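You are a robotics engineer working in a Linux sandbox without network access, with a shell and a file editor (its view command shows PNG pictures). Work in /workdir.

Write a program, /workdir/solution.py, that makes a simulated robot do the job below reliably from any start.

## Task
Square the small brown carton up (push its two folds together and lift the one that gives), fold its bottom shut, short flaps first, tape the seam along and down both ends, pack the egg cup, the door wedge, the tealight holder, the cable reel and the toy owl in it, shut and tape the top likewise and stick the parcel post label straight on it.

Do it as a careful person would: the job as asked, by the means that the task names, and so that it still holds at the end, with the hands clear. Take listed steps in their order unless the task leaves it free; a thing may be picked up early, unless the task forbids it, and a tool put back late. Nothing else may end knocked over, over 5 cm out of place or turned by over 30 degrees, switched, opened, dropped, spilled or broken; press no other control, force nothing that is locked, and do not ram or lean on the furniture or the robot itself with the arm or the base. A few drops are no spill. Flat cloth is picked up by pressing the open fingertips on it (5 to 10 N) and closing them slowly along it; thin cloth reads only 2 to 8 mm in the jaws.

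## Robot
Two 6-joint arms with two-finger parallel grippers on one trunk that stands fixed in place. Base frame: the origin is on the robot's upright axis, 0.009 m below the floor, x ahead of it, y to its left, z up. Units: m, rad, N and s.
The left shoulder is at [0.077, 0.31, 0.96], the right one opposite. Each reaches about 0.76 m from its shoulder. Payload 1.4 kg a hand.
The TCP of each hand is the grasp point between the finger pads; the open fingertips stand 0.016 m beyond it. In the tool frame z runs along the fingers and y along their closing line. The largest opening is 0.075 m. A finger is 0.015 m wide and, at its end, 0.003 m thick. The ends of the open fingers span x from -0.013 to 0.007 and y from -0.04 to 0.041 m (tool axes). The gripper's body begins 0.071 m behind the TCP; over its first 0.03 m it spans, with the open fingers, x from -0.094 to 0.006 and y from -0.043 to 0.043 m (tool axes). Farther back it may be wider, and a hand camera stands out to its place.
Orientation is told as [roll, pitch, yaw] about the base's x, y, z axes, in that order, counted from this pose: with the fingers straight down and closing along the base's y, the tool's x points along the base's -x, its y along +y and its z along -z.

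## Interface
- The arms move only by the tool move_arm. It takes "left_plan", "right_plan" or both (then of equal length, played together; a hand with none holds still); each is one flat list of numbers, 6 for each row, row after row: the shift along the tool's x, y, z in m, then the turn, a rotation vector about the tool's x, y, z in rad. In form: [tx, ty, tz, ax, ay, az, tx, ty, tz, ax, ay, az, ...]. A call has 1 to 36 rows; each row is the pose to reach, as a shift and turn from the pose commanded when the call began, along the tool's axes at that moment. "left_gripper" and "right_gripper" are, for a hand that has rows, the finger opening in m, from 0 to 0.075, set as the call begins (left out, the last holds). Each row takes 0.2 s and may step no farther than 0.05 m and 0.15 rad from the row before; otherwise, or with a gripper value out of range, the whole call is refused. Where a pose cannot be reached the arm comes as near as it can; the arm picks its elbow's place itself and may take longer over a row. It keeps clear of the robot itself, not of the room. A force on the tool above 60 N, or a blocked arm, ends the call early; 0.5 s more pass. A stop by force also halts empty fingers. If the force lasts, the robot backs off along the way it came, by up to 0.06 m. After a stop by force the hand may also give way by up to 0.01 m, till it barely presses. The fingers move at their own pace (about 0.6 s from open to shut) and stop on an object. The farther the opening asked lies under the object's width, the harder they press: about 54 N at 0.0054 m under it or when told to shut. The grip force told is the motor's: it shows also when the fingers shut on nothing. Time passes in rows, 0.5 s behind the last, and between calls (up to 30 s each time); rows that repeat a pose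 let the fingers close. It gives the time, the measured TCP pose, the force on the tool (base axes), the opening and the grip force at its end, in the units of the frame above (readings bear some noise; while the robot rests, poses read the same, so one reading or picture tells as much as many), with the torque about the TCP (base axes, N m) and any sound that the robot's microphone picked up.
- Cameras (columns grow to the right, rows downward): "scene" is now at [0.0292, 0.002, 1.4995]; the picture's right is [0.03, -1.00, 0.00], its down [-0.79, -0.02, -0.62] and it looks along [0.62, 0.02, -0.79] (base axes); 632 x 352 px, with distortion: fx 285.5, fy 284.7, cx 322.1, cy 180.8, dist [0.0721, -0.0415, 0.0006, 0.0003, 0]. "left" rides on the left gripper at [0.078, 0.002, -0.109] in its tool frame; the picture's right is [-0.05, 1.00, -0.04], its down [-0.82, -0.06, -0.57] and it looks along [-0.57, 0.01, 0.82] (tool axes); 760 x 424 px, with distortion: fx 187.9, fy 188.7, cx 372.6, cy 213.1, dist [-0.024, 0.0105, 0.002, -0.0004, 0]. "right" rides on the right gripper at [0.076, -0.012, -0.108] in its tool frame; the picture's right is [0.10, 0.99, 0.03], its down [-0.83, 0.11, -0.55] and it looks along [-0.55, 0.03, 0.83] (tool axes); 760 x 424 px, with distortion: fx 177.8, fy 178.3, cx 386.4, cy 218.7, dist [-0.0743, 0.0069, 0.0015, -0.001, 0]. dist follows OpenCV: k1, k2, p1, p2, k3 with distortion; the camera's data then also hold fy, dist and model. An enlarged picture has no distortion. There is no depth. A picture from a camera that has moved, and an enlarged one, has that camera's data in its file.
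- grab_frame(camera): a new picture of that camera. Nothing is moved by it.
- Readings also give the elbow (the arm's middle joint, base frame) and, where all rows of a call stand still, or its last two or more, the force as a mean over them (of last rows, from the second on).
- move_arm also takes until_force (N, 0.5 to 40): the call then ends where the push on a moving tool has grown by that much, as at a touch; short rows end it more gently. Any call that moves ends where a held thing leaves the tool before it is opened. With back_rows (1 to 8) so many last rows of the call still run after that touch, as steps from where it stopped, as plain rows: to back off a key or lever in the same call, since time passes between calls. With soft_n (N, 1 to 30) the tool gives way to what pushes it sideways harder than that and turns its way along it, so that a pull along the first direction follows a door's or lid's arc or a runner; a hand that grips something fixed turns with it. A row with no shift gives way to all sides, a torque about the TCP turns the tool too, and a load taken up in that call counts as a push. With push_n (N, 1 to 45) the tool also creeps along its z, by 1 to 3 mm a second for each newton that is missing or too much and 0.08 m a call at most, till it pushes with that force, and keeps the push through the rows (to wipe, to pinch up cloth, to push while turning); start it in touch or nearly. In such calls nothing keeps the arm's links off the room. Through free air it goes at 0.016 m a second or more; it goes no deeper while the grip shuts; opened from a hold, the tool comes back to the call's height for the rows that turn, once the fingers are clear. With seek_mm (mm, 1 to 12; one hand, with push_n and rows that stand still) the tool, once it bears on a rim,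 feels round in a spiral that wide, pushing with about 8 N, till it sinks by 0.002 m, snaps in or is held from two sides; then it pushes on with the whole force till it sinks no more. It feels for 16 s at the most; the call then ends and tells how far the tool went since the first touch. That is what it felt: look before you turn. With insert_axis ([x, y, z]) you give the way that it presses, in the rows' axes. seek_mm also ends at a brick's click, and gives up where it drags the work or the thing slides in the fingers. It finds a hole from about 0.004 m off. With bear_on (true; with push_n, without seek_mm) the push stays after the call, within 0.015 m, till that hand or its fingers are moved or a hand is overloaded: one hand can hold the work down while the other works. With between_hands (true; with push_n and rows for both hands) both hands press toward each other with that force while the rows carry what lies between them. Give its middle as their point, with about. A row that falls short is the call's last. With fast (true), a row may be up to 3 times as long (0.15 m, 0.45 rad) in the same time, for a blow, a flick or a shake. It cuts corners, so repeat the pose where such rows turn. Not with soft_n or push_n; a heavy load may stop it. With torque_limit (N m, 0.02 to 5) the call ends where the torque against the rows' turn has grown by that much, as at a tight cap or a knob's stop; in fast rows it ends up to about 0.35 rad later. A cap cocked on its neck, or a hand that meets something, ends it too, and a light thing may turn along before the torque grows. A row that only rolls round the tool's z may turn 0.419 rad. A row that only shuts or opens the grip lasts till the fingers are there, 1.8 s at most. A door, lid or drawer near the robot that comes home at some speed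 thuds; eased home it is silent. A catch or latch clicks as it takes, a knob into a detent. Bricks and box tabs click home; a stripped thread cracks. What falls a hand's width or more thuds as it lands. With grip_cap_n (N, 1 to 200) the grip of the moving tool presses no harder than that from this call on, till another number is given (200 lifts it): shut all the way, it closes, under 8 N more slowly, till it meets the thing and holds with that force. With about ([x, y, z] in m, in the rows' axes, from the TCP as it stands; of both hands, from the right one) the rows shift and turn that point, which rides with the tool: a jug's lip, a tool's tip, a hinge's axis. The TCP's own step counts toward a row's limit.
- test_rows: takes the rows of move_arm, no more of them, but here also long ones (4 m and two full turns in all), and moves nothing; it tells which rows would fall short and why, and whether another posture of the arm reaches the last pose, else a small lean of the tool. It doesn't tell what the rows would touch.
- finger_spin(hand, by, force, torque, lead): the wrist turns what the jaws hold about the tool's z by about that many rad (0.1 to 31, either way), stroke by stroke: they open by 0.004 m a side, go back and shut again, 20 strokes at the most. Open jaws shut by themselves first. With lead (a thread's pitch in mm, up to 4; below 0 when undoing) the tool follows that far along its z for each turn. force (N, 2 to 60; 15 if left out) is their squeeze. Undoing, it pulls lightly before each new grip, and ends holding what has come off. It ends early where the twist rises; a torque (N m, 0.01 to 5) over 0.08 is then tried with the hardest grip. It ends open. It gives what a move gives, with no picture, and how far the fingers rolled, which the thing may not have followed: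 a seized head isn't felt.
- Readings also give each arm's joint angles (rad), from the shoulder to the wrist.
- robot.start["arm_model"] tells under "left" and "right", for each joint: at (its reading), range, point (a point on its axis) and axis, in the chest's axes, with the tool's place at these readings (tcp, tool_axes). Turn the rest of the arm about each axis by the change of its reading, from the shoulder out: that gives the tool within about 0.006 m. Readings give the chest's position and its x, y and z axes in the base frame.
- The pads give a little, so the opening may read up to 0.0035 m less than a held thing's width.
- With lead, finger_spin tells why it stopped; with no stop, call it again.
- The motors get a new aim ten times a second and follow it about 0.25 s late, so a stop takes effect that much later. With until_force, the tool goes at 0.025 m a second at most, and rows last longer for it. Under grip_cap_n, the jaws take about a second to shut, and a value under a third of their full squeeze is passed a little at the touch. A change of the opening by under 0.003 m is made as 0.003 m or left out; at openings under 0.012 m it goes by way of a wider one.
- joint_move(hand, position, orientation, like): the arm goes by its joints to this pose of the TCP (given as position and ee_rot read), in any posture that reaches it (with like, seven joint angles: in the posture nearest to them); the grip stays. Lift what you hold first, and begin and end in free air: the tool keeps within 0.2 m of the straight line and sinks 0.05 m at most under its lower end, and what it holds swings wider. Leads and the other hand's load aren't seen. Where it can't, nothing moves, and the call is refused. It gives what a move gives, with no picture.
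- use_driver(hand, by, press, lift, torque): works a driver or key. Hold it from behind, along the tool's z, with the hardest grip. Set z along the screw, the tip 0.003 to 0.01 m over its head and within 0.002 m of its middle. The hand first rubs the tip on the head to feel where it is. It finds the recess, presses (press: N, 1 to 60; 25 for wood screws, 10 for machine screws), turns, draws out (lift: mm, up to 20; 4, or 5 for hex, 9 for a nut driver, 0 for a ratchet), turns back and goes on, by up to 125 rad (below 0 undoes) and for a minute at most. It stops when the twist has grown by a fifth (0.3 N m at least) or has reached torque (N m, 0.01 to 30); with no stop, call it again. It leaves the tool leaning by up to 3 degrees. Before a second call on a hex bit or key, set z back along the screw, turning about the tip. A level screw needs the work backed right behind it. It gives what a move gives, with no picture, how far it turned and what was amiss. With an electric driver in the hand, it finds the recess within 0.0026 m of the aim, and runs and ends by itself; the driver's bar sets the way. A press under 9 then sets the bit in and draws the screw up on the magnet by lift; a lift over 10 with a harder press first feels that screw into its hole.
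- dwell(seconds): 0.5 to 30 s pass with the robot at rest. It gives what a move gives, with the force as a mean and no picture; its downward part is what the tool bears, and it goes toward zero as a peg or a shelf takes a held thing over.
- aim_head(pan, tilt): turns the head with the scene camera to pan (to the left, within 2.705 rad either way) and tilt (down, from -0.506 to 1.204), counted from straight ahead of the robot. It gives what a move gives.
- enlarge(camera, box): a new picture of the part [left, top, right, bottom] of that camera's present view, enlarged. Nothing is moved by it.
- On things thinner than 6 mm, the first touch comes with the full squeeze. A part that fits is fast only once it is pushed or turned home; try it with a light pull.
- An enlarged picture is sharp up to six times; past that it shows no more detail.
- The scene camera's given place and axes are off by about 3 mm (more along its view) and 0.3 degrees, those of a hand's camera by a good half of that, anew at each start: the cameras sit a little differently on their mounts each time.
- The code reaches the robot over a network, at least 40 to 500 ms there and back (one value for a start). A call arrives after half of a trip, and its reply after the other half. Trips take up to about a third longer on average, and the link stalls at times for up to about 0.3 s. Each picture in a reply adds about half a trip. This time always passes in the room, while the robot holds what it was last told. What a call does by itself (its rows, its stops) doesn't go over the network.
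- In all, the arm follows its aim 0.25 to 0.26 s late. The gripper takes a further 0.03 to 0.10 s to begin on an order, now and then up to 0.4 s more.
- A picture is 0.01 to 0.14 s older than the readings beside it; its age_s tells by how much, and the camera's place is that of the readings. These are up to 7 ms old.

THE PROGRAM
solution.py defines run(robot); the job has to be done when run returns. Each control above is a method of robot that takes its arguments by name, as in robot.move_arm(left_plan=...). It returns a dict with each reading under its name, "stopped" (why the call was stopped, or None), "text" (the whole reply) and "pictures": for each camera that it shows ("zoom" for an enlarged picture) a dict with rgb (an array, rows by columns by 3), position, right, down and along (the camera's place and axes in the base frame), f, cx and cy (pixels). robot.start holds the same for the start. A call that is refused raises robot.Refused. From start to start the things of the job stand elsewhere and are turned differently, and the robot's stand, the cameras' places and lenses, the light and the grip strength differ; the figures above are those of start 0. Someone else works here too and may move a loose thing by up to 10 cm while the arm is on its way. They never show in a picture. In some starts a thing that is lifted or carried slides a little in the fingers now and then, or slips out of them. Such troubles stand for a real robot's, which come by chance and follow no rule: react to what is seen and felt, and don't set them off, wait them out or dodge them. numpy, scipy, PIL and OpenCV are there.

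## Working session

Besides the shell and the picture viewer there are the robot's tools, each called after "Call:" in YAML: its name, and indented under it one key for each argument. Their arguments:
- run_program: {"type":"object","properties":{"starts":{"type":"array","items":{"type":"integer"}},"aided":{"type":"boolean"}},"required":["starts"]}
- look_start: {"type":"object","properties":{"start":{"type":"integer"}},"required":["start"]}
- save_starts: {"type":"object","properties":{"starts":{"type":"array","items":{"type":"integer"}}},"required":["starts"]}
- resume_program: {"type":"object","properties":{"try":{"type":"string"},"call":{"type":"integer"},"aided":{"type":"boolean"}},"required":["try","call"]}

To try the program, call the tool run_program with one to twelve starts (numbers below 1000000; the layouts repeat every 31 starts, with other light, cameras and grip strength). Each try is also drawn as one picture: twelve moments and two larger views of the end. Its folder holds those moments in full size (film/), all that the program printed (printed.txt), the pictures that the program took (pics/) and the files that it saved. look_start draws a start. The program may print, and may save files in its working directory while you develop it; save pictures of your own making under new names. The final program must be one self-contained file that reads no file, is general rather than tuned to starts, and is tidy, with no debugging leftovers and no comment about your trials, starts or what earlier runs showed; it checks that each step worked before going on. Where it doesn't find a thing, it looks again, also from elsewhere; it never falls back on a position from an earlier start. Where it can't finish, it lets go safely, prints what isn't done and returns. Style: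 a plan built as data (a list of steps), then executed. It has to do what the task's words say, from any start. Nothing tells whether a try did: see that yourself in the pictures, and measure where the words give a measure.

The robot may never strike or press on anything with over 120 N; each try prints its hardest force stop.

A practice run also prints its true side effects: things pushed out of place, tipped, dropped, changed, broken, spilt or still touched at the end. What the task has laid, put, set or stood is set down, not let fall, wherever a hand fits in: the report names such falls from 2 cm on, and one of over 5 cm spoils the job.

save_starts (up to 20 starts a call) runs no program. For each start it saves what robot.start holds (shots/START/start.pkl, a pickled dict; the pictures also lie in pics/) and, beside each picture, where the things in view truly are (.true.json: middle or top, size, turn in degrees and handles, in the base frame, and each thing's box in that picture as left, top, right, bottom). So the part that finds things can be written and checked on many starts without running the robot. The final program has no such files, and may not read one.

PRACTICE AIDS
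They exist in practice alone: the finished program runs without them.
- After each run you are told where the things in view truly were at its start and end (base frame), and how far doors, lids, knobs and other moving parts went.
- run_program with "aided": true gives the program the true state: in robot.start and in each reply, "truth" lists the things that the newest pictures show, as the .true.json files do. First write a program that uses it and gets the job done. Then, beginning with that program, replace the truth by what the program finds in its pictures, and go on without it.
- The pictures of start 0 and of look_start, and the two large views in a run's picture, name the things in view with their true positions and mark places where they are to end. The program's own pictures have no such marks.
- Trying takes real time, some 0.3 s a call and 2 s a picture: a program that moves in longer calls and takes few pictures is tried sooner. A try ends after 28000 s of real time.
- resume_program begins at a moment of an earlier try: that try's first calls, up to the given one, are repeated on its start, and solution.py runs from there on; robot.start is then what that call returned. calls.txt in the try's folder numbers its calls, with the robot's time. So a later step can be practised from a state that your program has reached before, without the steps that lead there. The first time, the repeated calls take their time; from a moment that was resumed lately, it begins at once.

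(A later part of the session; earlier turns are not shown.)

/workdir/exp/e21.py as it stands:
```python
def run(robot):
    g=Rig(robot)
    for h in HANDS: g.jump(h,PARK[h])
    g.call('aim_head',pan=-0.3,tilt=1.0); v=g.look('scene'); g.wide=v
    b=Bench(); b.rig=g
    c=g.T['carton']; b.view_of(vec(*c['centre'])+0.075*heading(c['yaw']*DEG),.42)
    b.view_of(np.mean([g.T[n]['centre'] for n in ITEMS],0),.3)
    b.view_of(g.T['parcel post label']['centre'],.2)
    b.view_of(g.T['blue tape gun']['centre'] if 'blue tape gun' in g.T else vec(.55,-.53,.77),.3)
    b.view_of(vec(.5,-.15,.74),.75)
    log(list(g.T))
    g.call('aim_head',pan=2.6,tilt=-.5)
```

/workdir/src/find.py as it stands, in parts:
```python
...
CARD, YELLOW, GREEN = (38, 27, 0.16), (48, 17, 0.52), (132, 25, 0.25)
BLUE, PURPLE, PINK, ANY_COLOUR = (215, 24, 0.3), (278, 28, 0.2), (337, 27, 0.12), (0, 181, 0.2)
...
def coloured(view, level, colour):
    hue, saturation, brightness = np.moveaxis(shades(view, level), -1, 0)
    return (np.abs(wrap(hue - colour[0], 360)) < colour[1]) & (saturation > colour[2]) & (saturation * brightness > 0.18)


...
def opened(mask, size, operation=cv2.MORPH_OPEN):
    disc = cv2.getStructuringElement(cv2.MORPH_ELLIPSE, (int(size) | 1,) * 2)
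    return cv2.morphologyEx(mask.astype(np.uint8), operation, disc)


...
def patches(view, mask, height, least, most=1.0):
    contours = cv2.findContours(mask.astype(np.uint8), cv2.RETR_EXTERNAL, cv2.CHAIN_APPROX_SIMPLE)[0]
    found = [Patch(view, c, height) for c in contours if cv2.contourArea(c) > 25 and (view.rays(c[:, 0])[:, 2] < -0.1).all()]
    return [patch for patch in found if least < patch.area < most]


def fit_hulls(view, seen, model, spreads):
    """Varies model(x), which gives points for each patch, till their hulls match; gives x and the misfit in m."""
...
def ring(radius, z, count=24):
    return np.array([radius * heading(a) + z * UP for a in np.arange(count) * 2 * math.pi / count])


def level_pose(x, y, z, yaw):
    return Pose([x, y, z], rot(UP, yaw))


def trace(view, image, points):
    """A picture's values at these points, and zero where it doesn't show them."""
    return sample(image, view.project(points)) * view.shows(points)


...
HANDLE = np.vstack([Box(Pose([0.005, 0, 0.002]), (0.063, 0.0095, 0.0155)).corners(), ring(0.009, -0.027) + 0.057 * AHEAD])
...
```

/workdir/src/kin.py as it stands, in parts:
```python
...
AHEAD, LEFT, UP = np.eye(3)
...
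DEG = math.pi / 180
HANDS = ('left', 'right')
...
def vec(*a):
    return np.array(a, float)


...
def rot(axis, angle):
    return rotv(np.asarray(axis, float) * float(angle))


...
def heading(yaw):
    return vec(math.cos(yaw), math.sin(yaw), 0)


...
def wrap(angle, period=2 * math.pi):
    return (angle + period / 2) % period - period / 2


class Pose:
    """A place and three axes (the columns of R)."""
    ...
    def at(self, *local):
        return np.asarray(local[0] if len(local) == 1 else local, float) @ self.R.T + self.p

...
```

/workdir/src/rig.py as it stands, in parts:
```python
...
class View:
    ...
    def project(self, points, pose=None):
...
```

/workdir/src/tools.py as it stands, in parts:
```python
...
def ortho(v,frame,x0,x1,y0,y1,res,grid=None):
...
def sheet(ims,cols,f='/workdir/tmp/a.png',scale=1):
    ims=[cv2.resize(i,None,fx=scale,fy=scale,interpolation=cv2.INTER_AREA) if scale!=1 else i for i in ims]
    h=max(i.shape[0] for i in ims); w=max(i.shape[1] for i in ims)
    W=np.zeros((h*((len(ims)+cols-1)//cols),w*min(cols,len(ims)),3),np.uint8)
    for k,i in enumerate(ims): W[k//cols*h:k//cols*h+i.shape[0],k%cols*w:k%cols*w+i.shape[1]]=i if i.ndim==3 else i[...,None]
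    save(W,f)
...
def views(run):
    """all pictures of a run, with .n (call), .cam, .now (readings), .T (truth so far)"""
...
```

View /workdir/tmp/a.png

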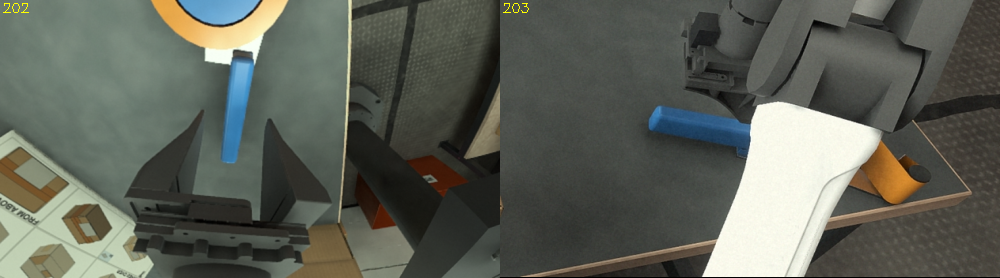

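```bash
cd /workdir && sed -n '200,305p' src/find.py
```

```text
    long = int(half[0] > 1.5 * half[1])
    masks = [bridged(opened(coloured(view, level, colour + vec(0, 0, more)), 3), 12 * millimetre(view, level)) for more in (0, 0.12)]
    for patch in (patch for mask in masks for patch in patches(view, mask, level + half[2], 0.0004, 0.008)):
        foot = floor(patch.pose.p)
        for turn in () if foot is None else (0, math.pi)[:1 + long]:
            def pose(x):
                return level_pose(*patch.pose.p[:2] + x[:2], foot, long * (bearing(patch.pose.R[:, 0]) + turn + x[2]))

            x, misfit = fit_hulls(view, [patch], lambda x: [pose(x).at(hull * (1 + x[3]))], vec(.03, .03, 1, .03))
            fits.append((misfit + 0.02 * abs(x[3]), Box(pose(x) * Pose(half * UP), half * (1 + x[3]))))
    misfit, box = min(fits, key=lambda fit: fit[0], default=(1, None))
    log('item', name, box and box.pose.p, '%.4f' % misfit)  # DEV
    return box if misfit < 0.009 else None


# The gun's axes: the origin in its handle, x toward its roller and z along its roll's axle.
HANDLE = np.vstack([Box(Pose([0.005, 0, 0.002]), (0.063, 0.0095, 0.0155)).corners(), ring(0.009, -0.027) + 0.057 * AHEAD])
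HUB = ring(0.0357, 0.028) + vec(0.127, 0.0265, 0)
GUN_BALLS = np.array([[x, 0, 0, .021] for x in (-.045, -.015, .015, .05)] +
                     [[.129 + .028 * math.cos(a), .0265 + .028 * math.sin(a), 0, .033] for a in np.arange(6) * math.pi / 3] +
                     [[.19, -.015, -.005, .026], [.225, -.025, .012, .02], [.225, -.025, -.012, .02]])
GUN_HEIGHT, GUN_WEIGHT = 0.029, 5.2


def gun_boxes(gun):
    return [Box(gun * Pose([.005, 0, 0]), (.066, .013, .018)), Box(gun * Pose([.125, .0265, 0]), (.057, .053, .029)),
            Box(gun * Pose([.21, -.015, 0]), (.04, .032, .029))]


def see_gun(view, level):
    """The lying gun, by its blue handle and the blue hub in its roll."""
    blue, fits = patches(view, opened(coloured(view, level, BLUE), 3), level + 0.05, 0.0012, 0.012), []
    for hub, handle in itertools.permutations(blue, 2):
        roll = hub.pose.p + ring(0.044, 0)
        if 0.08 < norm(hub.pose.p - handle.pose.p) < 0.18 and trace(view, coloured(view, level, CARD).astype(np.uint8), roll).mean() > 0.4:
            def pose(x):
                return level_pose(*handle.pose.p[:2] + x[:2], level + GUN_HEIGHT, bearing(hub.pose.p - handle.pose.p) - 0.2 + x[2])

            x, misfit = fit_hulls(view, [handle, hub], lambda x: [pose(x).at(HANDLE), pose(x).at(HUB)], vec(.05, .05, .5))
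            fits.append((misfit, pose(x)))
    misfit, gun = min(fits, key=lambda fit: fit[0], default=(1, None))
    log('gun', gun, '%.4f' % misfit)  # DEV
    return gun if misfit < 0.006 else None


# The label's axes: the origin in its middle, x from the end that is pinched to the other and z out of its print.
LABEL_LENGTH, LABEL_WIDTH, FEEDER_HEIGHT = 0.114, 0.076, 0.075
LABEL_HULL = np.vstack([ring(0.006, 0) + corner for corner in Box(Pose(np.zeros(3)), (0.051, 0.032, 0)).corners()[::2]])


def paper(view, level, height, least, most):
    """White patches with their print filled in and thin spurs taken off."""
    mask = bridged(white(view, level), 4 * millimetre(view, level))
    cv2.drawContours(mask, cv2.findContours(mask, cv2.RETR_EXTERNAL, cv2.CHAIN_APPROX_SIMPLE)[0], -1, 1, -1)
    return patches(view, opened(mask, 12 * millimetre(view, level)), height, least, most)


def see_label(view, level, height, ahead=AHEAD):
    """The label lying level at about this height, with its x more or less this way."""
    fits = []
    for patch in paper(view, level, height, 0.005, 0.012):
        def pose(x):
            return level_pose(*patch.pose.p + x[:3], bearing(patch.pose.R[:, 0] * np.sign(patch.pose.R[:, 0] @ ahead)) + x[3])

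        x, misfit = fit_hulls(view, [patch], lambda x: [pose(x).at(LABEL_HULL)], vec(.02, .02, .002, .3))
        fits.append((misfit, pose(x)))
    misfit, label = min(fits, key=lambda fit: fit[0], default=(1, None))
    log('label', label, '%.4f' % misfit)  # DEV
    return label if misfit < 0.005 else None


def see_leaflet(view, level):
    """A box round the leaflet on its stand."""
    corners = vec(*[(x, y, z) for x, z in ((0, 0), (0.12, 0.265)) for y in (-0.21, 0.21)])
    for patch in paper(view, level, level, 0.08, 2):
        if patch.pose.p[0] > 0.6:
            def pose(x):
                return level_pose(patch.points[:, 0].min() + x[0], patch.pose.p[1] + x[1], level, x[2])

            x, misfit = fit_hulls(view, [patch], lambda x: [pose(x).at(corners)], vec(.2, .2, .5))
            log('leaflet', pose(x), '%.4f' % misfit)  # DEV
            if misfit < 0.04:
                return Box(pose(x) * Pose([0.06, 0, 0.133], rot(LEFT, 24 * DEG)), (0.008, 0.215, 0.15))
    return None


def see_tray(view, level, middle):
    """A box round the tray, whose rim is a thin light line."""
    _, saturation, brightness = np.moveaxis(shades(view, level), -1, 0)
    rim = np.minimum(cv2.morphologyEx(brightness, cv2.MORPH_TOPHAT, np.ones((11, 11))), 0.2) * (saturation < 0.15)
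    rim, along = cv2.GaussianBlur(rim, (0, 0), 3), np.linspace(-0.9, 0.9, 12)
    outline = vec(0.112, 0.083, 0.015) * [p for a in along for side in (-1, 1) for p in ((a, side, 1), (side, a, 1))]
    places = np.array([(middle[0] + x, middle[1] + y, level) for x in np.arange(-.06, .061, .004) for y in np.arange(-.06, .061, .004)])
    yaws = np.arange(0, 180, 2) * DEG
    scores = np.array([trace(view, rim, places[:, None] + outline @ rot(UP, yaw).T).mean(1) for yaw in yaws])
    i, j = np.unravel_index(scores.argmax(), scores.shape)
    return Box(Pose(places[j] + 0.008 * UP, rot(UP, yaws[i])), (0.114, 0.085, 0.008))


def taped_share(view, level, points, across):
    """At how many of these points on the carton there is tape, which is of a deeper colour than the card beside it."""
    saturation = cv2.GaussianBlur(shades(view, level)[..., 1], (0, 0), 1.5)
    on, beside = (trace(view, saturation, points[:, None] + vec(*offsets)[:, None] * across)
                  for offsets in ((-0.006, 0.006), (-0.06, 0.06)))
    log('tape', np.round(on.min(1) - beside.min(1), 2))  # DEV
    return (on.min(1) - beside.min(1) > 0.1).mean()
```

Call:
resume_program:
  try: "059_start12"
  call: 320
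  aided: true

```text
start 12: the program ran to its end; ended at 2042 s after 386 calls; force stops 0; side effects: none; picture: runs/060_start12/film.png
truly, at the start (base frame, m): small brown carton middle [0.482, -0.196, 0.734], turned -92.0 degrees; egg cup middle [0.453, 0.039, 0.757], turned 60.0 degrees; small brown carton inside top [0.437, -0.195, 0.811], turned -92.0 degrees; door wedge middle [0.616, 0.042, 0.752], turned -98.0 degrees; tealight holder middle [0.532, 0.125, 0.752], turned 60.0 degrees; cable reel middle [0.513, 0.06, 0.749], turned 42.0 degrees; toy owl middle [0.471, 0.114, 0.756], turned -12.0 degrees; parcel post label middle [0.728, -0.091, 0.808], turned -84.0 degrees; small brown carton back bottom flap middle [0.386, -0.342, 0.744], turned to 0.0 degrees (shut 90.0, open 0.0); small brown carton front bottom flap middle [0.393, -0.193, 0.734], turned to 0.0 degrees (shut 90.0, open 0.0); small brown carton left bottom flap middle [0.398, -0.158, 0.741], turned to 0.0 degrees (shut 90.0, open 0.0); small brown carton back wall middle [0.475, -0.346, 0.744], turned to 178.0 degrees (shut 90.0, open 0.0); small brown carton left wall middle [0.483, -0.161, 0.741], turned to 2.0 degrees (shut 90.0, open 0.0); small brown carton back top flap middle [0.564, -0.35, 0.744], turned to 0.0 degrees (shut 90.0, open 0.0); small brown carton front top flap middle [0.57, -0.2, 0.734], turned to 0.0 degrees (shut 90.0, open 0.0); small brown carton left top flap middle [0.568, -0.165, 0.741], turned to 0.0 degrees (shut 90.0, open 0.0)
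truly, at the end (base frame, m): small brown carton middle [0.499, -0.174, 0.785], turned -87.0 degrees; small brown carton inside top [0.423, -0.178, 0.741], turned -87.0 degrees; parcel post label middle [0.728, -0.091, 0.808], turned -84.0 degrees; small brown carton right top flap middle [0.426, -0.254, 0.832], turned to 90.0 degrees (shut 90.0, open 0.0); small brown carton right wall middle [0.428, -0.292, 0.785], turned to 88.4 degrees (shut 90.0, open 0.0)
truly, parts that move: small brown carton back bottom flap turns from 90 (shut) to 0 (open) degrees: 0 at the start, -2.9 to 90.5 on the way, 90 at the end; small brown carton front bottom flap turns from 90 (shut) to 0 (open) degrees: 0 at the start, -2.6 to 90.5 on the way, 90 at the end; small brown carton left bottom flap turns from 90 (shut) to 0 (open) degrees: 0 at the start, 0 to 95.2 on the way, 89.7 at the end; small brown carton back wall turns from 90 (shut) to 0 (open) degrees: 178 at the start, 91.5 to 178 on the way, 91.6 at the end; small brown carton left wall turns from 90 (shut) to 0 (open) degrees: 2 at the start, 2 to 88.5 on the way, 88.4 at the end; small brown carton back top flap turns from 90 (shut) to 0 (open) degrees: 0 at the start, -15.5 to 90.3 on the way, 90.3 at the end; small brown carton front top flap turns from 90 (shut) to 0 (open) degrees: 0 at the start, -2.4 to 90.3 on the way, 90.3 at the end; small brown carton left top flap turns from 90 (shut) to 0 (open) degrees: 0 at the start, -0.8 to 143.9 on the way, 90 at the end
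tape the top seam from the other end: the tape gun has slipped out of the hand
tape the top seam from the other end: the tape gun is not to be seen
tape the top seam from the other end: the tape gun is not to be seen
```

```bash
cd /workdir && A='.tf' ./lg 060_start12 170 | grep -v '^carton\|^ true\|^>> [0-9]\.[0-9] \|^item\|^>> \[' | sed -E 's/\[0\.[0-9]+, [-0-9., ]+\]//' | cut -c1-150 | head -100
```

```text
runs/060_start12
===== pack the egg cup attempt 0 call 320 t 976.5 cpu 1
choose grip_for_packing r [120, 0] 1.24 [0.4 0.6]
hover egg cup [3 0 0] 0.0
take left egg cup 0.044 0.043 [1 -3 6]
choose grip_for_packing r [180, 0] 0.00 
hover egg cup [0 4 0] 0.0
take right egg cup 0.043 0.044 [1 1 1]
 !! the right forearm leant on something, up to 4 N
packed? egg cup [((), 0.0023)] (([0.005, -0.006, -0.028]), 0)
===== pack the door wedge attempt 0 call 359 t 1062.5 cpu 3
choose grip_for_packing r [0, 30] 1301.00 [1000 1000]
hover door wedge [2 1 0] 0.6
take left door wedge 0.036 0.033 [1 -1 5]
choose grip_for_packing r [180, 30] 0.04 
hover door wedge [0 -1 0] 0.9
take right door wedge 0.032 0.033 [2 3 3]
packed? door wedge [((), 0.0024)] (([0.055, 0.037, -0.029]), 0)
===== pack the tealight holder attempt 0 call 399 t 1145.1 cpu 5
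choose grip_for_packing r [45, 32] 1300.00 [1000 1000]
hover tealight holder [2 -5 0] 0.0
take left tealight holder 0.055 0.055 [1 0 2]
choose grip_for_packing r [120, 32] 0.00 
hover tealight holder [1 1 0] 0.0
take right tealight holder 0.054 0.055 [1 3 3]
packed? tealight holder [(([-0.059, -0.032]), 0.0022)] (([-0.056, -0.034, -0.029]), 0)
===== pack the cable reel attempt 0 call 440 t 1233.6 cpu 8
choose grip_for_packing r [255, 32] 0.33 
hover cable reel [2 5 0] 0.0
take right cable reel 0.053 0.053 [2 2 4]
 !! the right forearm leant on something, up to 4 N
 !! the right forearm leant on something, up to 4 N
 !! the right forearm leant on something, up to 5 N
packed? cable reel [((), 0.002)] (([0.054, -0.03 , -0.032]), 0)
===== pack the toy owl attempt 0 call 464 t 1280.1 cpu 9
choose grip_for_packing r [225, 22] 1150.20 [1.2 1000 ]
hover toy owl [3 2 0] 0.0
take left toy owl 0.038 0.040 [2 -1 5]
choose grip_for_packing r [120, 22] 0.00 
hover toy owl [1 1 0] 0.0
take right toy owl 0.037 0.040 [2 2 2]
packed? toy owl [(([-0.03 , 0.043]), 0.0011)] (([-0.03 , 0.044, -0.027]), 12)
===== fold the short top flaps attempt 0 call 504 t 1361.9 cpu 12
steer 0.7 l 0,0,0 r 1,1,0
choose lead right  0.39
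>> 0.002 [-0.5 0.1 1.9] [-0.3 -0.9 -0.6]  90.0 90 btf=-3 ftf=0 ltf=0 rtf=28
choose lead right  0.50
>> 0.002 [-0.5 0.1 1.9] [-0.1 -0.7 -2.5]  89.0 90 btf=-3 ftf=0 ltf=28 rtf=23
steer 3.4 l 0,0,0,0,1,2,18 r 0,0,0,0,1,2,4
>> held [1.1 1.9 -3.2] [-0.2 -2.7 -1.7]  89.0 90 btf=-3? ftf=0? ltf=143 rtf=141
===== fold the long top flaps attempt 0 call 553 t 1609.9 cpu 17
choose lead left  0.96
>> 0.002 [0.4 -0.7 -2.7] [-0.4 0.1 1.3]  88.0 90 btf=-3 ftf=31 ltf=87 rtf=85
steer 2.8 l 1,1,1,1,1,1,1,0,0,1,1,1,1,3 r 0,0,0,0,0,0,0,0,0,0,0,0,0,0
===== tape the top seam from one end attempt 0 call 591 t 1737.9 cpu 22
gun [0.402 -0.638 0.764 58.2] 0.0008
gun None 1.0000
gun None 1.0000
gun [0.403 -0.638 0.764 58.1] 0.0008
gun [0.402 -0.638 0.764 58.2] 0.0008
hover tape gun [0 0 0] 0.0
take right tape gun 0.021 0.023 [2 -1 6]
choose lay_strip l [0, 35] 0.10 
>> ('holding', ([-0.1008, -0.0123, 0.000])) [0.4 -0.9 -22.5] [-3.4 -0.2 -0.3]  89.0 90 btf=90 ftf=90 ltf=88 rtf=90
 !! heard: rip
 !! heard: snap, rip, rip, rip
 !! heard: snap
tape [0.17 0.21 0.24 0.27 0.29 0.33]
tape [0 0.01 0.01]
SOFT the tape has not stuck to the end
===== turn the carton end for end attempt 0 call 622 t 1829.4 cpu 23
tape [0.28 0.28 0.28 0.29]
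tape [-0.01 -0.01 -0.01 -0.01]
steer 0.5 l 0,0,0,1 r 1,0,0,1
tape [0.28 0.27 0.27 0.27]
tape [-0.01 -0.01 -0.01 -0.01]
steer 1.0 l 2,0,0,0,1,1 r 1,1,0,0,1,1
tape [-0.01 -0.02 -0.01 0 ]
tape [0.29 0.28 0.27 0.28]
steer 1.1 l 1,0,0,0 r 4,1,1,1
steer 0.3 l 0,0,0 r 0,0,0
===== tape the top seam from the other end attempt 0 call 659 t 1932.0 cpu 30
gun [0.399 -0.643 0.764 58.9] 0.0008
gun None 1.0000
gun None 1.0000
gun [0.399 -0.643 0.764 58.9] 0.0008
gun [0.399 -0.643 0.764 58.9] 0.0008
hover tape gun [0 0 0] 0.0
take right tape gun 0.021 0.023 [1 -1 3]
choose lay_strip l [0, 35] 0.10 
 !! stopped in row 14 (right hand): the held thing left the tool; the commanded pose is now the measured one
XXXXX the tape gun has slipped out of the hand call 679
===== tape the top seam from the other end attempt 1 call 683 t 2004.4 cpu 31
gun None 1.0000
gun None 1.0000
gun None 1.0000
gun None 1.0000
gun None 1.0000
XXXXX the tape gun is not to be seen call 692
===== tape the top seam from the other end attempt 2 call 694 t 2021.6 cpu 32
```

```bash
cd /workdir && grep -A42 'tape the top seam from one end' runs/060_start12/log.txt | sed -n '/choose lay_strip/,$p' | cut -c1-130 | head -5 >/dev/null; awk '/#606 /,/#615 /' runs/060_start12/log.txt | cut -c1-125; echo; awk '/#672 /,/#684 /' runs/060_start12/log.txt | cut -c1-125;  ALL=1 ./zs 060_start12 3 500 676 690
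```

```text
#606 enlarge t=None {'camera': 'scene', 'box': [219, 123, 467, 261]}
carton [ 0.397  -0.1832  0.7874] yaw -92.9 corner 88.0 [90. 90. 90. 90. 90. 90. 51. 52.] share 0.69 cover 0.95 off [1. 0. 0.]
carton [ 0.397  -0.1832  0.7874] yaw -92.9 corner 88.0 [90. 90. 90. 90. 90. 90. 51. 52.] share 0.69 cover 0.95 off [1. 0. 0.]
#607 move_arm t=1777.6 
     l [0.3889 -0.0765 0.8491 | -2.8 -31.2 -90.8] F[-2.6, 2.0, 24.1] w0.0588
>> ('holding', array([-0.1008, -0.0123,  0.0001])) [  0.4  -0.9 -22.5] [-3.4 -0.2 -0.3] [0.318, -0.176, 0.785] 89.0 90 bbf:90
#608 move_arm t=1779.8 
     r [0.3936 -0.4220 0.9549 | 81.0 -64.0 -81.2] F[-0.1, -3.0, -5.9] w0.0218
>> [ 0.12    0.0013 -0.0553] [  0.4  -0.9 -22.5] [-0.2  3.5 -0.7] [0.318, -0.176, 0.785] 89.0 90 bbf:90? btf:90 bw:91 fbf:90 
#609 move_arm t=1784.8 
     r [0.3956 -0.3541 1.0576 | 71.3 -79.4 -73.0] F[0.6, 0.1, -5.1] w0.0218
     !! heard: rip
>> [0.1024 0.0058 0.0217] [  0.4  -0.9 -22.5] [-3.1 -0.7  1.5] [0.318, -0.176, 0.785] 89.0 90 bbf:90? btf:90 bw:91 fbf:90 ftf
#610 move_arm t=1790.8 
     r [0.4017 -0.1840 1.0565 | 3.1 -84.9 -5.0] F[-0.2, -1.2, -0.2] w0.0218
     !! heard: snap, rip, rip, rip
>> [-0.0337 -0.0012  0.012 ] [  0.3  -0.8 -22.4] [ 1.2  0.9 -8.1] [0.318, -0.176, 0.785] 89.0 90 bbf:90? btf:90 bw:91 fbf:90 
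#611 move_arm t=1795.6 
     r [0.3988 -0.2895 1.1607 | 82.7 -64.8 -83.9] F[0.9, 0.7, -5.3] w0.0218
     !! heard: snap
>> [-0.0109  0.0057  0.1492] [  0.3  -0.8 -22.4] [-1.6 -0.3  0.3] [0.318, -0.176, 0.785] 89.0 90 bbf:90? btf:90 bw:91 fbf:90 
#612 move_arm t=1799.5 
     l [0.4002 -0.0888 0.9107 | -1.1 -34.1 -91.9] F[-0.2, -0.1, 0.2] w0.0595
#613 move_arm t=1805.5 
     l [0.1019 0.5242 0.9994 | -0.0 0.0 74.1] F[-0.1, 0.9, 0.5] w0.0595
#614 move_arm t=1810.7 
     r [0.3859 -0.6647 0.8119 | -0.9 5.2 57.5] F[-1.4, 2.1, -4.1] w0.0218
#615 move_arm t=1812.9 

#672 move_arm t=1961.9 {'grip_cap_n': 200, 'right_gripper': 0.0}
     r [0.3856 -0.6701 0.7614 | -0.7 4.9 58.7] F[0.1, 1.0, 0.7] w0.0218
take right tape gun 0.0218 0.0230 [ 1. -1.  3.]
#673 move_arm t=1963.7 
     r [0.3803 -0.6671 0.8214 | 0.7 5.1 58.9] F[0.3, 0.1, -4.3] w0.0218
choose lay_strip l [0, 35] 0.10 
#674 move_arm t=1970.1 {'left_gripper': 0.06}
     l [0.4164 -0.0904 0.9289 | -0.3 -34.7 -86.9] F[-2.1, 0.7, -0.1] w0.0593
#675 move_arm t=1974.1 
     r [0.5324 -0.6420 0.9829 | -43.5 -43.9 34.3] F[2.2, -1.9, 0.3] w0.0000
     !! stopped in row 14 (right hand): the held thing left the tool; the commanded pose is now the measured one
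#676 move_arm t=1980.5 
     l [0.0949 0.5206 1.0046 | 0.0 -0.4 74.7] F[1.3, 0.3, 1.0] w0.0593
#677 move_arm t=1985.1 
     r [0.4475 -0.4573 0.9771 | 89.9 -68.4 -85.3] F[1.3, -1.0, 0.6] w0.0000
#678 move_arm t=1991.5 {'left_gripper': 0.06}
     l [0.4153 -0.0868 0.9315 | -0.6 -34.7 -86.2] F[-1.2, 1.5, -0.1] w0.0593
#679 enlarge t=None {'camera': 'scene', 'box': [218, 116, 466, 254]}
carton [ 0.421  -0.1864  0.7874] yaw -87.8 corner 88.3 [90. 90. 90. 90. 90. 90. 90. 90.] share 0.56 cover 0.98 off [0. 1. 0.]
XXXXX the tape gun has slipped out of the hand call 679
#680 enlarge t=None {'camera': 'scene', 'box': [231, 124, 453, 247]}
>>  [ 0.4 -1.4 -2.1] [-4.5 -0.2 -3.5] [0.499, -0.174, 0.785] -87.0 90 bbf:90 btf:90 bw:91 fbf:90 ftf:90 lbf:89 ltf:90 lw:88 r
#681 move_arm t=1998.3 
     l [0.0959 0.5220 1.0059 | 0.0 -0.4 74.6] F[1.4, 0.6, 0.2] w0.0593
#682 move_arm t=2004.4 
     r [0.1027 -0.5173 0.9976 | 0.3 0.6 -74.4] F[-0.2, 0.5, -1.1] w0.0000
#683 enlarge t=None {'camera': 'scene', 'box': [218, 116, 466, 254]}
carton [ 0.4208 -0.187   0.7874] yaw -87.5 corner 88.9 [90. 90. 90. 90. 90. 90. 90. 90.] share 0.62 cover 0.99 off [-0.  0.  
  true [-76.  -5.  -0.] -87.0 90 bbf:90 btf:90 bw:91 fbf:90 ftf:90 lbf:89 ltf:90 lw:88 rbf:89 rtf:90 rw:88
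===== tape the top seam from the other end attempt 1 call 683 t 2004.4 cpu 31
#684 enlarge t=None {'camera': 'scene', 'box': [403, 112, 588, 215]}
7
```

View /workdir/tmp/a.png

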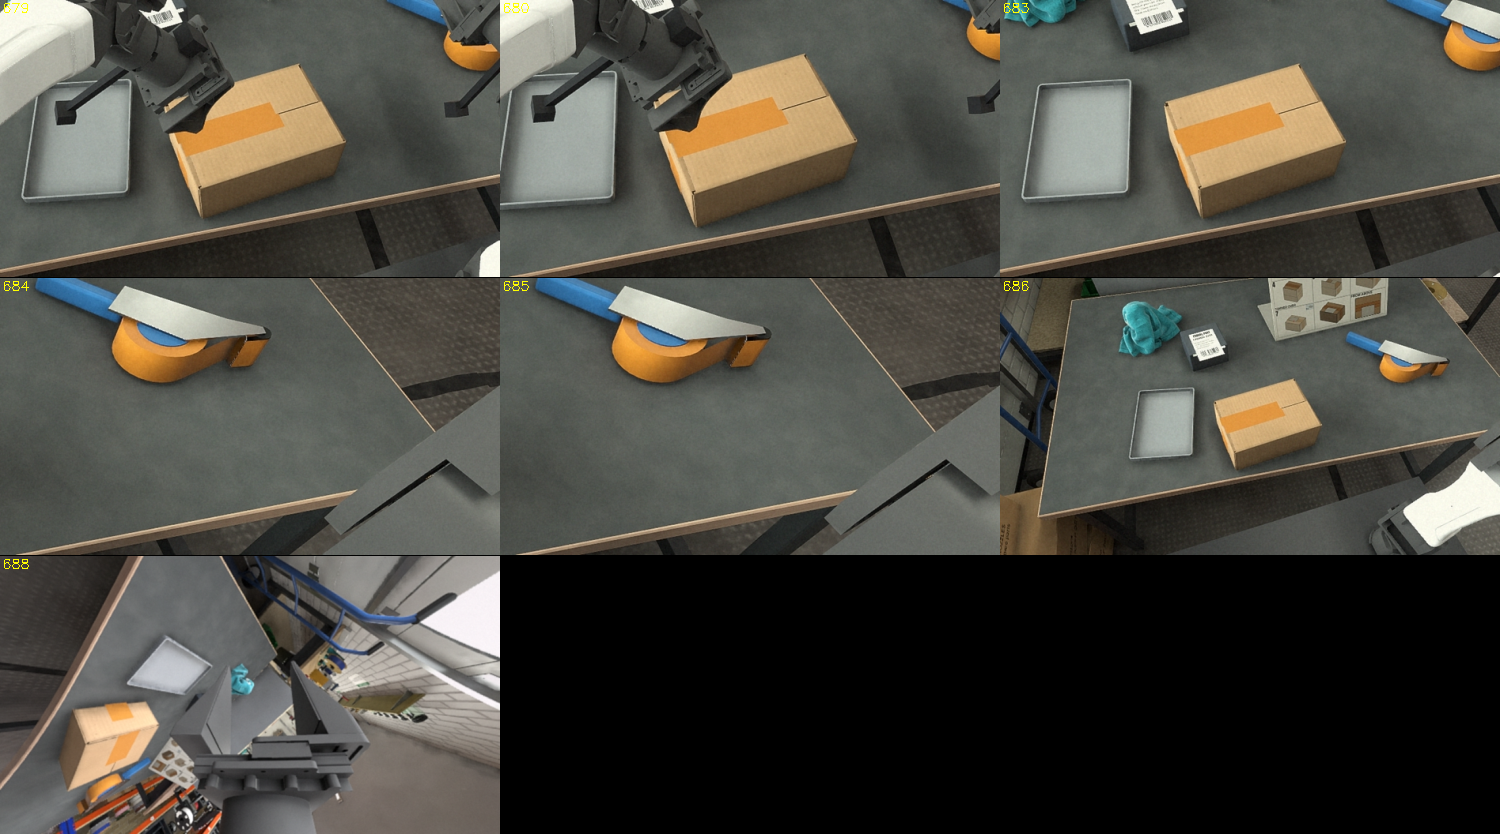

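```bash
cd /workdir
cat > tmp/q.py <<'E'
import sys; sys.path.insert(0,'src')
from tools import *
ims=[]
for run,rng in(('059_start12',[(222,230),(284,293)]),('060_start12',[(614,622)])):
    vs=views(run)
    for a,b in rng:
        for v in vs:
            if a<=v.n<=b and v.cam=='right':
                c=v.project(vec(*v.T['inside top']['top'][:2],v.T['carton']['centre'][2]+.05) if 'top' in v.T['inside top'] else vec(*v.T['inside top']['centre'][:2],v.T['carton']['centre'][2]+.05)).astype(int)
                x=int(np.clip(c[0]-170,0,420)); y=int(np.clip(c[1]-170,0,84)); ims.append(v.rgb[y:y+340,x:x+340])
sheet(ims,3)
E
python3 tmp/q.py
```

```text
Traceback (most recent call last):
  File "/workdir/tmp/q.py", line 9, in <module>
    c=v.project(vec(*v.T['inside top']['top'][:2],v.T['carton']['centre'][2]+.05) if 'top' in v.T['inside top'] else vec(*v.T['inside top']['centre'][:2],v.T['carton']['centre'][2]+.05)).astype(int)
                                                                                              ~~~^^^^^^^^^^^^^^
KeyError: 'inside top'
```

View /workdir/tmp/a.png

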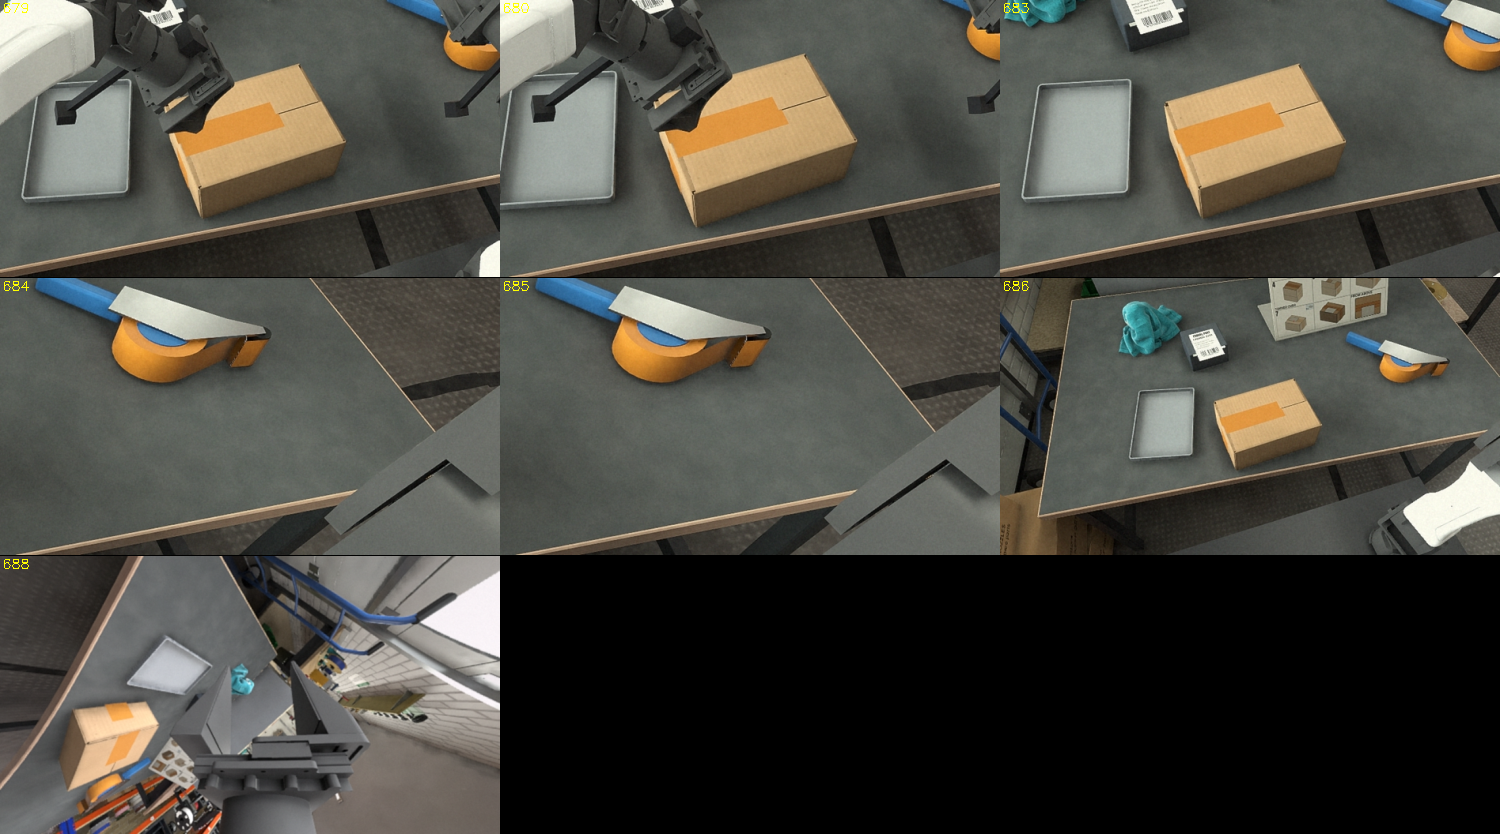

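```bash
cd /workdir && cat > tmp/q.py <<'E'
import sys; sys.path.insert(0,'src')
from tools import *
ims=[]
for run,rng in(('059_start12',[(222,230),(284,293)]),('060_start12',[(614,622)])):
    vs=views(run)
    for a,b in rng:
        for v in vs:
            if a<=v.n<=b and v.cam=='right':
                c=v.project(vec(.4,-.22,v.T['carton']['centre'][2]+.02)).astype(int)
                x=int(np.clip(c[0]-170,0,420)); y=int(np.clip(c[1]-170,0,84)); ims.append(v.rgb[y:y+340,x:x+340])
sheet(ims,3)
E
python3 tmp/q.py; grep -B3 -A1 "heard" runs/049_start6/log.txt | grep "heard\|^>>" | cut -c1-90; grep -n "rolling(wall" old/*/tape.py | head -3
```

```text
     !! heard: rip
>> [ 0.1268  0.0025 -0.0546] bbf:90 btf:90 bw:90 fbf:90? ftf:89 lbf:89 ltf:90 lw:89 rbf:89
     !! heard: snap, rip
>> [0.1045 0.0051 0.0222] bbf:90 btf:90 bw:90 fbf:90? ftf:89 lbf:89 ltf:90 lw:89 rbf:89? r
     !! heard: rip, rip, rip
>> [-0.033  -0.0005  0.0123] bbf:90 btf:90 bw:90 fbf:90? ftf:90 lbf:89 ltf:90 lw:89 rbf:89
     !! heard: snap
     !! heard: rip
>> [ 0.1274  0.0037 -0.056 ] bbf:90 btf:90 bw:90 fbf:90? ftf:90 lbf:89 ltf:90 lw:89 rbf:89
     !! heard: snap, rip
>> [0.1034 0.0068 0.0234] bbf:90 btf:90 bw:90 fbf:90? ftf:90 lbf:89 ltf:90 lw:89 rbf:89? r
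     !! heard: rip, rip, rip
>> [-0.0312  0.0007  0.0126] bbf:90 btf:90 bw:90 fbf:90? ftf:90 lbf:89 ltf:90 lw:89 rbf:89
     !! heard: snap
old/ctx6/tape.py:74:    rig.travel('right', rolling(wall - 0.025, -0.06, -25))
old/ctx6/tape.py:75:    roll(rolling(wall, -0.06, -25), rolling(wall, -0.06, -25, 4))
old/ctx6/tape.py:76:    roll(rolling(wall, -0.01, -25, 4), rolling(wall + 0.003, 0.005, -25, 2), rolling(wall + 0.01, 0.02, -20), rolling(-0.104, 0.018, -10))
```

View /workdir/tmp/a.png

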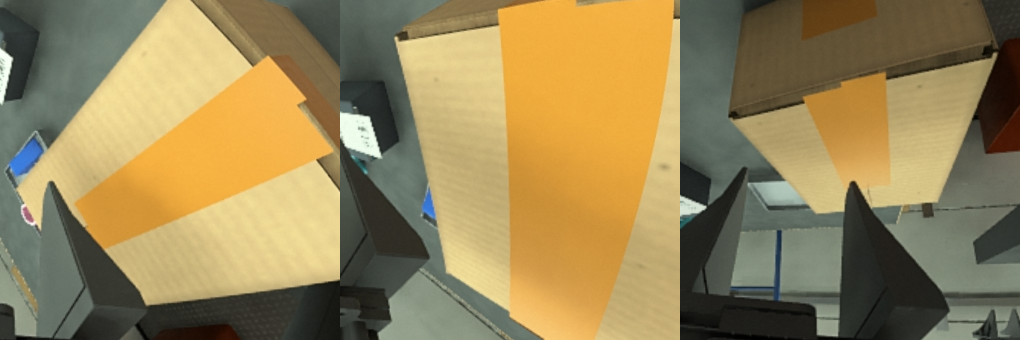

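```bash
cd /workdir && cat > tmp/q.py <<'E'
import sys; sys.path.insert(0,'src')
from tools import *
ims=[]
for run,rng in(('059_start12',[(222,230),(284,293)]),('060_start12',[(614,622),(688,688)])):
    vs=views(run)
    for a,b in rng:
        for v in vs:
            if a<=v.n<=b and v.cam in HANDS:
                t=v.T['carton']; yaw=wrap(t['yaw']*DEG+90*DEG,math.pi)-90*DEG; c=vec(*t['centre']); n=heading(yaw+90*DEG); c=c+0.077*n*np.sign(.41-c[0])
                e=heading(yaw)*(1 if v.cam=='right' else -1)
                F=Pose(c+e*.1135,np.column_stack([np.cross(UP,e),UP,e]))
                ims.append(ortho(v,F,-.06,.06,-.07,.07,.0005,.02))
sheet(ims,4)
E
python3 tmp/q.py && echo ok
```

```text
ok
```

View /workdir/tmp/a.png

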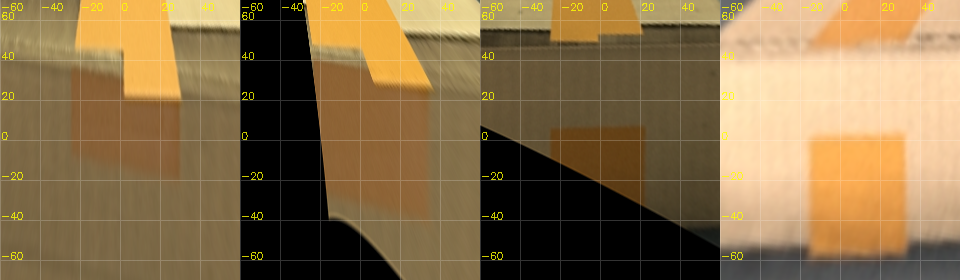

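```bash
cd /workdir && grep -B2 "leant" runs/060_start12/log.txt | cut -c1-110; grep -h "^viewing" runs/059_start12/log.txt runs/060_start12/log.txt | tr '\n' ';'; grep -n "class Failed" -A3 src/kin.py; sed -n '150,234p' src/kin.py
```

```text
#353 move_arm t=1041.3 
     r [0.3873 -0.3173 0.7734 | 0.4 -0.6 -82.5] F[-0.5, -0.2, 1.2] w0.0430
     !! the right forearm leant on something, up to 4 N
--
#458 move_arm t=1266.7 
     r [0.3762 -0.3645 0.7729 | -5.1 -32.2 -78.3] F[-0.7, -0.9, 2.2] w0.0532
     !! the right forearm leant on something, up to 4 N
--
#459 move_arm t=1268.3 {'right_gripper': 0.0652}
     r [0.3759 -0.3652 0.7725 | -5.0 -32.2 -78.4] F[-0.6, 0.2, 1.6] w0.0653
     !! the right forearm leant on something, up to 4 N
#460 move_arm t=1272.7 
     r [0.3801 -0.3544 0.9588 | -10.7 -31.1 -75.4] F[-0.1, -0.2, -1.3] w0.0653
     !! the right forearm leant on something, up to 5 N
viewing right 1247 0.81;viewing right 1000 0.84;viewing right 831 0.67;viewing right 918 0.70;viewing right 890 0.67;viewing right 876 0.68;viewing right 907 0.68;viewing right 1247 0.80;viewing left 1237 0.53;viewing right 1191 0.56;viewing left 1194 0.51;viewing right 1181 0.55;19:class Failed(Exception):
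20-    """A step could not be done."""
21-
22-
class Arm:
    """An arm's kinematics. Its joints: swivel, shoulder, elbow, wrist pitch, wrist yaw and roll."""
    LINKS = np.array([[0.02, 0, 0], [0, 0, 0.264], [0.245, 0, 0.06], [0, 0, -0.074], [0, 0, 0], [-0.044, 0, -0.1663]])
    SHAFTS = (2, 1, 1, 1, 0, 2)
    ZERO = vec(0, 0, 1, 1, 0, 0) * math.pi / 2
    LOW = vec(-2.5, -1.536, 0.035, -1.536, -1.536, -2.059)
    HIGH = vec(2.5, 2.059, 3.054, 1.536, 1.536, 2.059)
    STIFFNESS = vec(80, 80, 80, 10, 10, 10)
    FRICTION = vec(0.3, 1.2, 0.8, 0.05, 0.07, 0.04)
    WAYS = unit([way for way in itertools.product((-1, 0, 1), repeat=3) if any(way)])
    # balls (x, y, z, radius) that cover a finger and the rest of the hand, in the tool's axes
    FINGER = np.array([[0, .002, .011, .006], [-.004, .003, -.001, .009], [-.001, .006, -.018, .010],
                       [-.018, .005, -.014, .010], [-.005, .009, -.036, .013], [-.033, .008, -.03, .012],
                       [-.008, .014, -.058, .016], [-.048, .012, -.048, .014], [-.072, .014, -.066, .016]])
    HAND = np.array([[x, y, -.088, .02] for x in (-.008, -.043, -.078) for y in (-.027, 0, .027)] +
                    [[-.044, 0, -.12, .032], [-.044, 0, -.166, .045], [.015, 0, -.125, .012],
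                     [.045, 0, -.125, .012], [.085, 0, -.122, .028]])
    # among all the balls: the camera and what is held, those at the shoulder and those from there to past the elbow
    OUTRIGGERS, SHOULDER, UPPER = slice(31, -9), slice(-9, -7), slice(-9, -2)

    def __init__(self, hand):
        self.side = 1 if hand == 'right' else -1
        self.shift = np.zeros(3)

    @property
    def base(self):
        return vec(0.06, -0.3 * self.side, 0.96) + self.shift

    def joints(self, reading):
        s = self.side
        return vec(s * reading[0], reading[1], reading[3], reading[4], s * (math.pi / 2 - reading[5]), -s * reading[6])

    def chain(self, q):
        """The tool's place and axes, and each joint's place and shaft; q may be an array of postures."""
        q = np.asarray(q, float) - self.ZERO
        p, R = self.base + np.zeros(q.shape[:-1] + (3,)), np.eye(3)
        points, shafts = [], []
        for i, shaft in enumerate(self.SHAFTS):
            R = R @ spins(shaft, q[..., i])
            points.append(p)
            shafts.append(R[..., shaft])
            p = p + R @ self.LINKS[i]
        return p, R @ R_DOWN, np.stack(points, -2), np.stack(shafts, -2)

    def forward(self, q):
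        return Pose(*self.chain(q)[:2])

    def inverse(self, poses):
        """The postures for a list of poses, and the room (rad) that each has to the arm's limits."""
        return self.solve(np.array([pose.p for pose in poses]), np.array([pose.R for pose in poses]))

    def solve(self, p, R):
        R = R @ R_DOWN
        wrist = p - R @ self.LINKS[5] - self.base
        swivel = np.arctan2(wrist[:, 1], wrist[:, 0])
        M = spins(2, -swivel) @ R
        pitch = wrap(np.arctan2(M[:, 0, 2], M[:, 2, 2]) + 1.0) - 1.0
        link = -self.LINKS[3, 2]
        out = norm(wrist[:, :2]) - self.LINKS[0, 0] + link * np.sin(pitch)
        up = wrist[:, 2] + link * np.cos(pitch)
        upper, fore = self.LINKS[1, 2], norm(self.LINKS[2])
        cosine = (out ** 2 + up ** 2 - upper ** 2 - fore ** 2) / (2 * upper * fore)
        bend = np.arccos(np.clip(cosine, -1, 1))
        shoulder = np.arctan2(out, up) - np.arctan2(fore * np.sin(bend), upper + fore * np.cos(bend))
        elbow = bend + math.atan2(self.LINKS[2, 2], self.LINKS[2, 0])
        q = np.column_stack([swivel, shoulder, elbow, pitch + math.pi - shoulder - elbow,
                             -np.arcsin(np.clip(M[:, 1, 2], -1, 1)), np.arctan2(M[:, 1, 0], M[:, 1, 1])])
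        stretch = 8 * (upper + fore - np.hypot(out, up))
        return q, np.minimum(np.minimum(q - self.LOW, self.HIGH - q).min(1), stretch)

    def reachable(self, pose):
        """The pose itself or, if it is just out of reach, the same place with the tool turned as little as need be."""
        for angle in np.arange(0, 25, 1.5) * DEG:
            R = Rotation.from_rotvec(angle * self.WAYS).as_matrix() @ pose.R
            slack = self.solve(pose.p, R)[1]
            if slack.max() > 0:
                return Pose(pose.p, R[slack.argmax()])
        raise Failed('the %s arm cannot reach there' % HANDS[self.side > 0])

    def torques(self, q, force, point):
        """What the joints must give for the tool to exert this force at a point given in its own axes."""
        p, R, points, shafts = self.chain(q)
        at = p + np.einsum('...ij,...j->...i', R, point)
        return np.einsum('...ji,...i->...j', np.cross(shafts, at[..., None, :] - points), force)
```

```bash
cd /workdir && cat > tmp/q.py <<'E'
import sys; sys.path.insert(0,'src')
from tools import *
import find; from find import *
find.log=print
vs={v.n:v for v in views('060_start12')}
v=vs[686]; lev=.735
print([ (n,w.T['blue tape gun']) for n,w in vs.items() if n in(686,692)][-1])
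ps=patches(v,opened(coloured(v,lev,BLUE),3),lev+.05,.0003,.012)
for p in ps: print(p.pose,p.area,p.size)
h=max(ps,key=lambda p:max(p.size))
def pose(x): return level_pose(*h.pose.p[:2]+x[:2],lev+.029,-130*DEG+x[2])*Pose([0,0,0],rot(AHEAD,math.pi))
x,m=fit_hulls(v,[h],lambda x:[pose(x).at(HANDLE[:8])],vec(.05,.05,.5)); g=pose(x); print(g,m)
ims=[ortho(vs[n],g*Pose([0,0,-.028]),-.07,.26,-.06,.09,.0007,.02) for n in (684,686)]
v={v.n:v for v in views('059_start12')}[202]
for p in patches(v,opened(coloured(v,lev,BLUE),3),lev+.05,.0001,.012): print(p.pose,p.area,p.size, trace(v, coloured(v, lev, CARD).astype(np.uint8), p.pose.p+ring(.044,0)).mean())
sheet(ims,2)
E
python3 tmp/q.py
```

```text
(686, {'name': 'blue tape gun', 'centre': [0.555, -0.633, 0.76], 'size': [0.307, 0.125, 0.058], 'yaw': -143.0, 'tilt': 176, 'foot_top_z': [0.72, 0.8], 'handles': [[0.64, -0.591, 0.754]], 'n': 681})
[0.5064 -0.6411 0.7850 | -180.0 0.0 -139.2] 0.0008310731276344185 (0.05606728792190552, 0.02171199582517147)
[0.6094 -0.5771 0.7850 | -180.0 0.0 -139.8] 0.0059237290496874095 (0.1266673058271408, 0.05814116448163986)
[0.8085 0.4198 0.7850 | -180.0 0.0 -174.2] 0.01121662006486357 (0.6034086346626282, 0.14709560573101044)
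[0.6817 0.4243 0.7640 | 0.0 0.0 112.6] 0.08324802818821642
[0.3980 -0.6489 0.7850 | -180.0 0.0 -121.4] 0.002444483442610945 (0.12246111035346985, 0.021475989371538162) 0.0
[0.3707 -0.7382 0.7850 | 180.0 0.0 -24.3] 0.0006804422518982278 (0.015815317630767822, 0.06053842604160309) 0.08333333333333333
```

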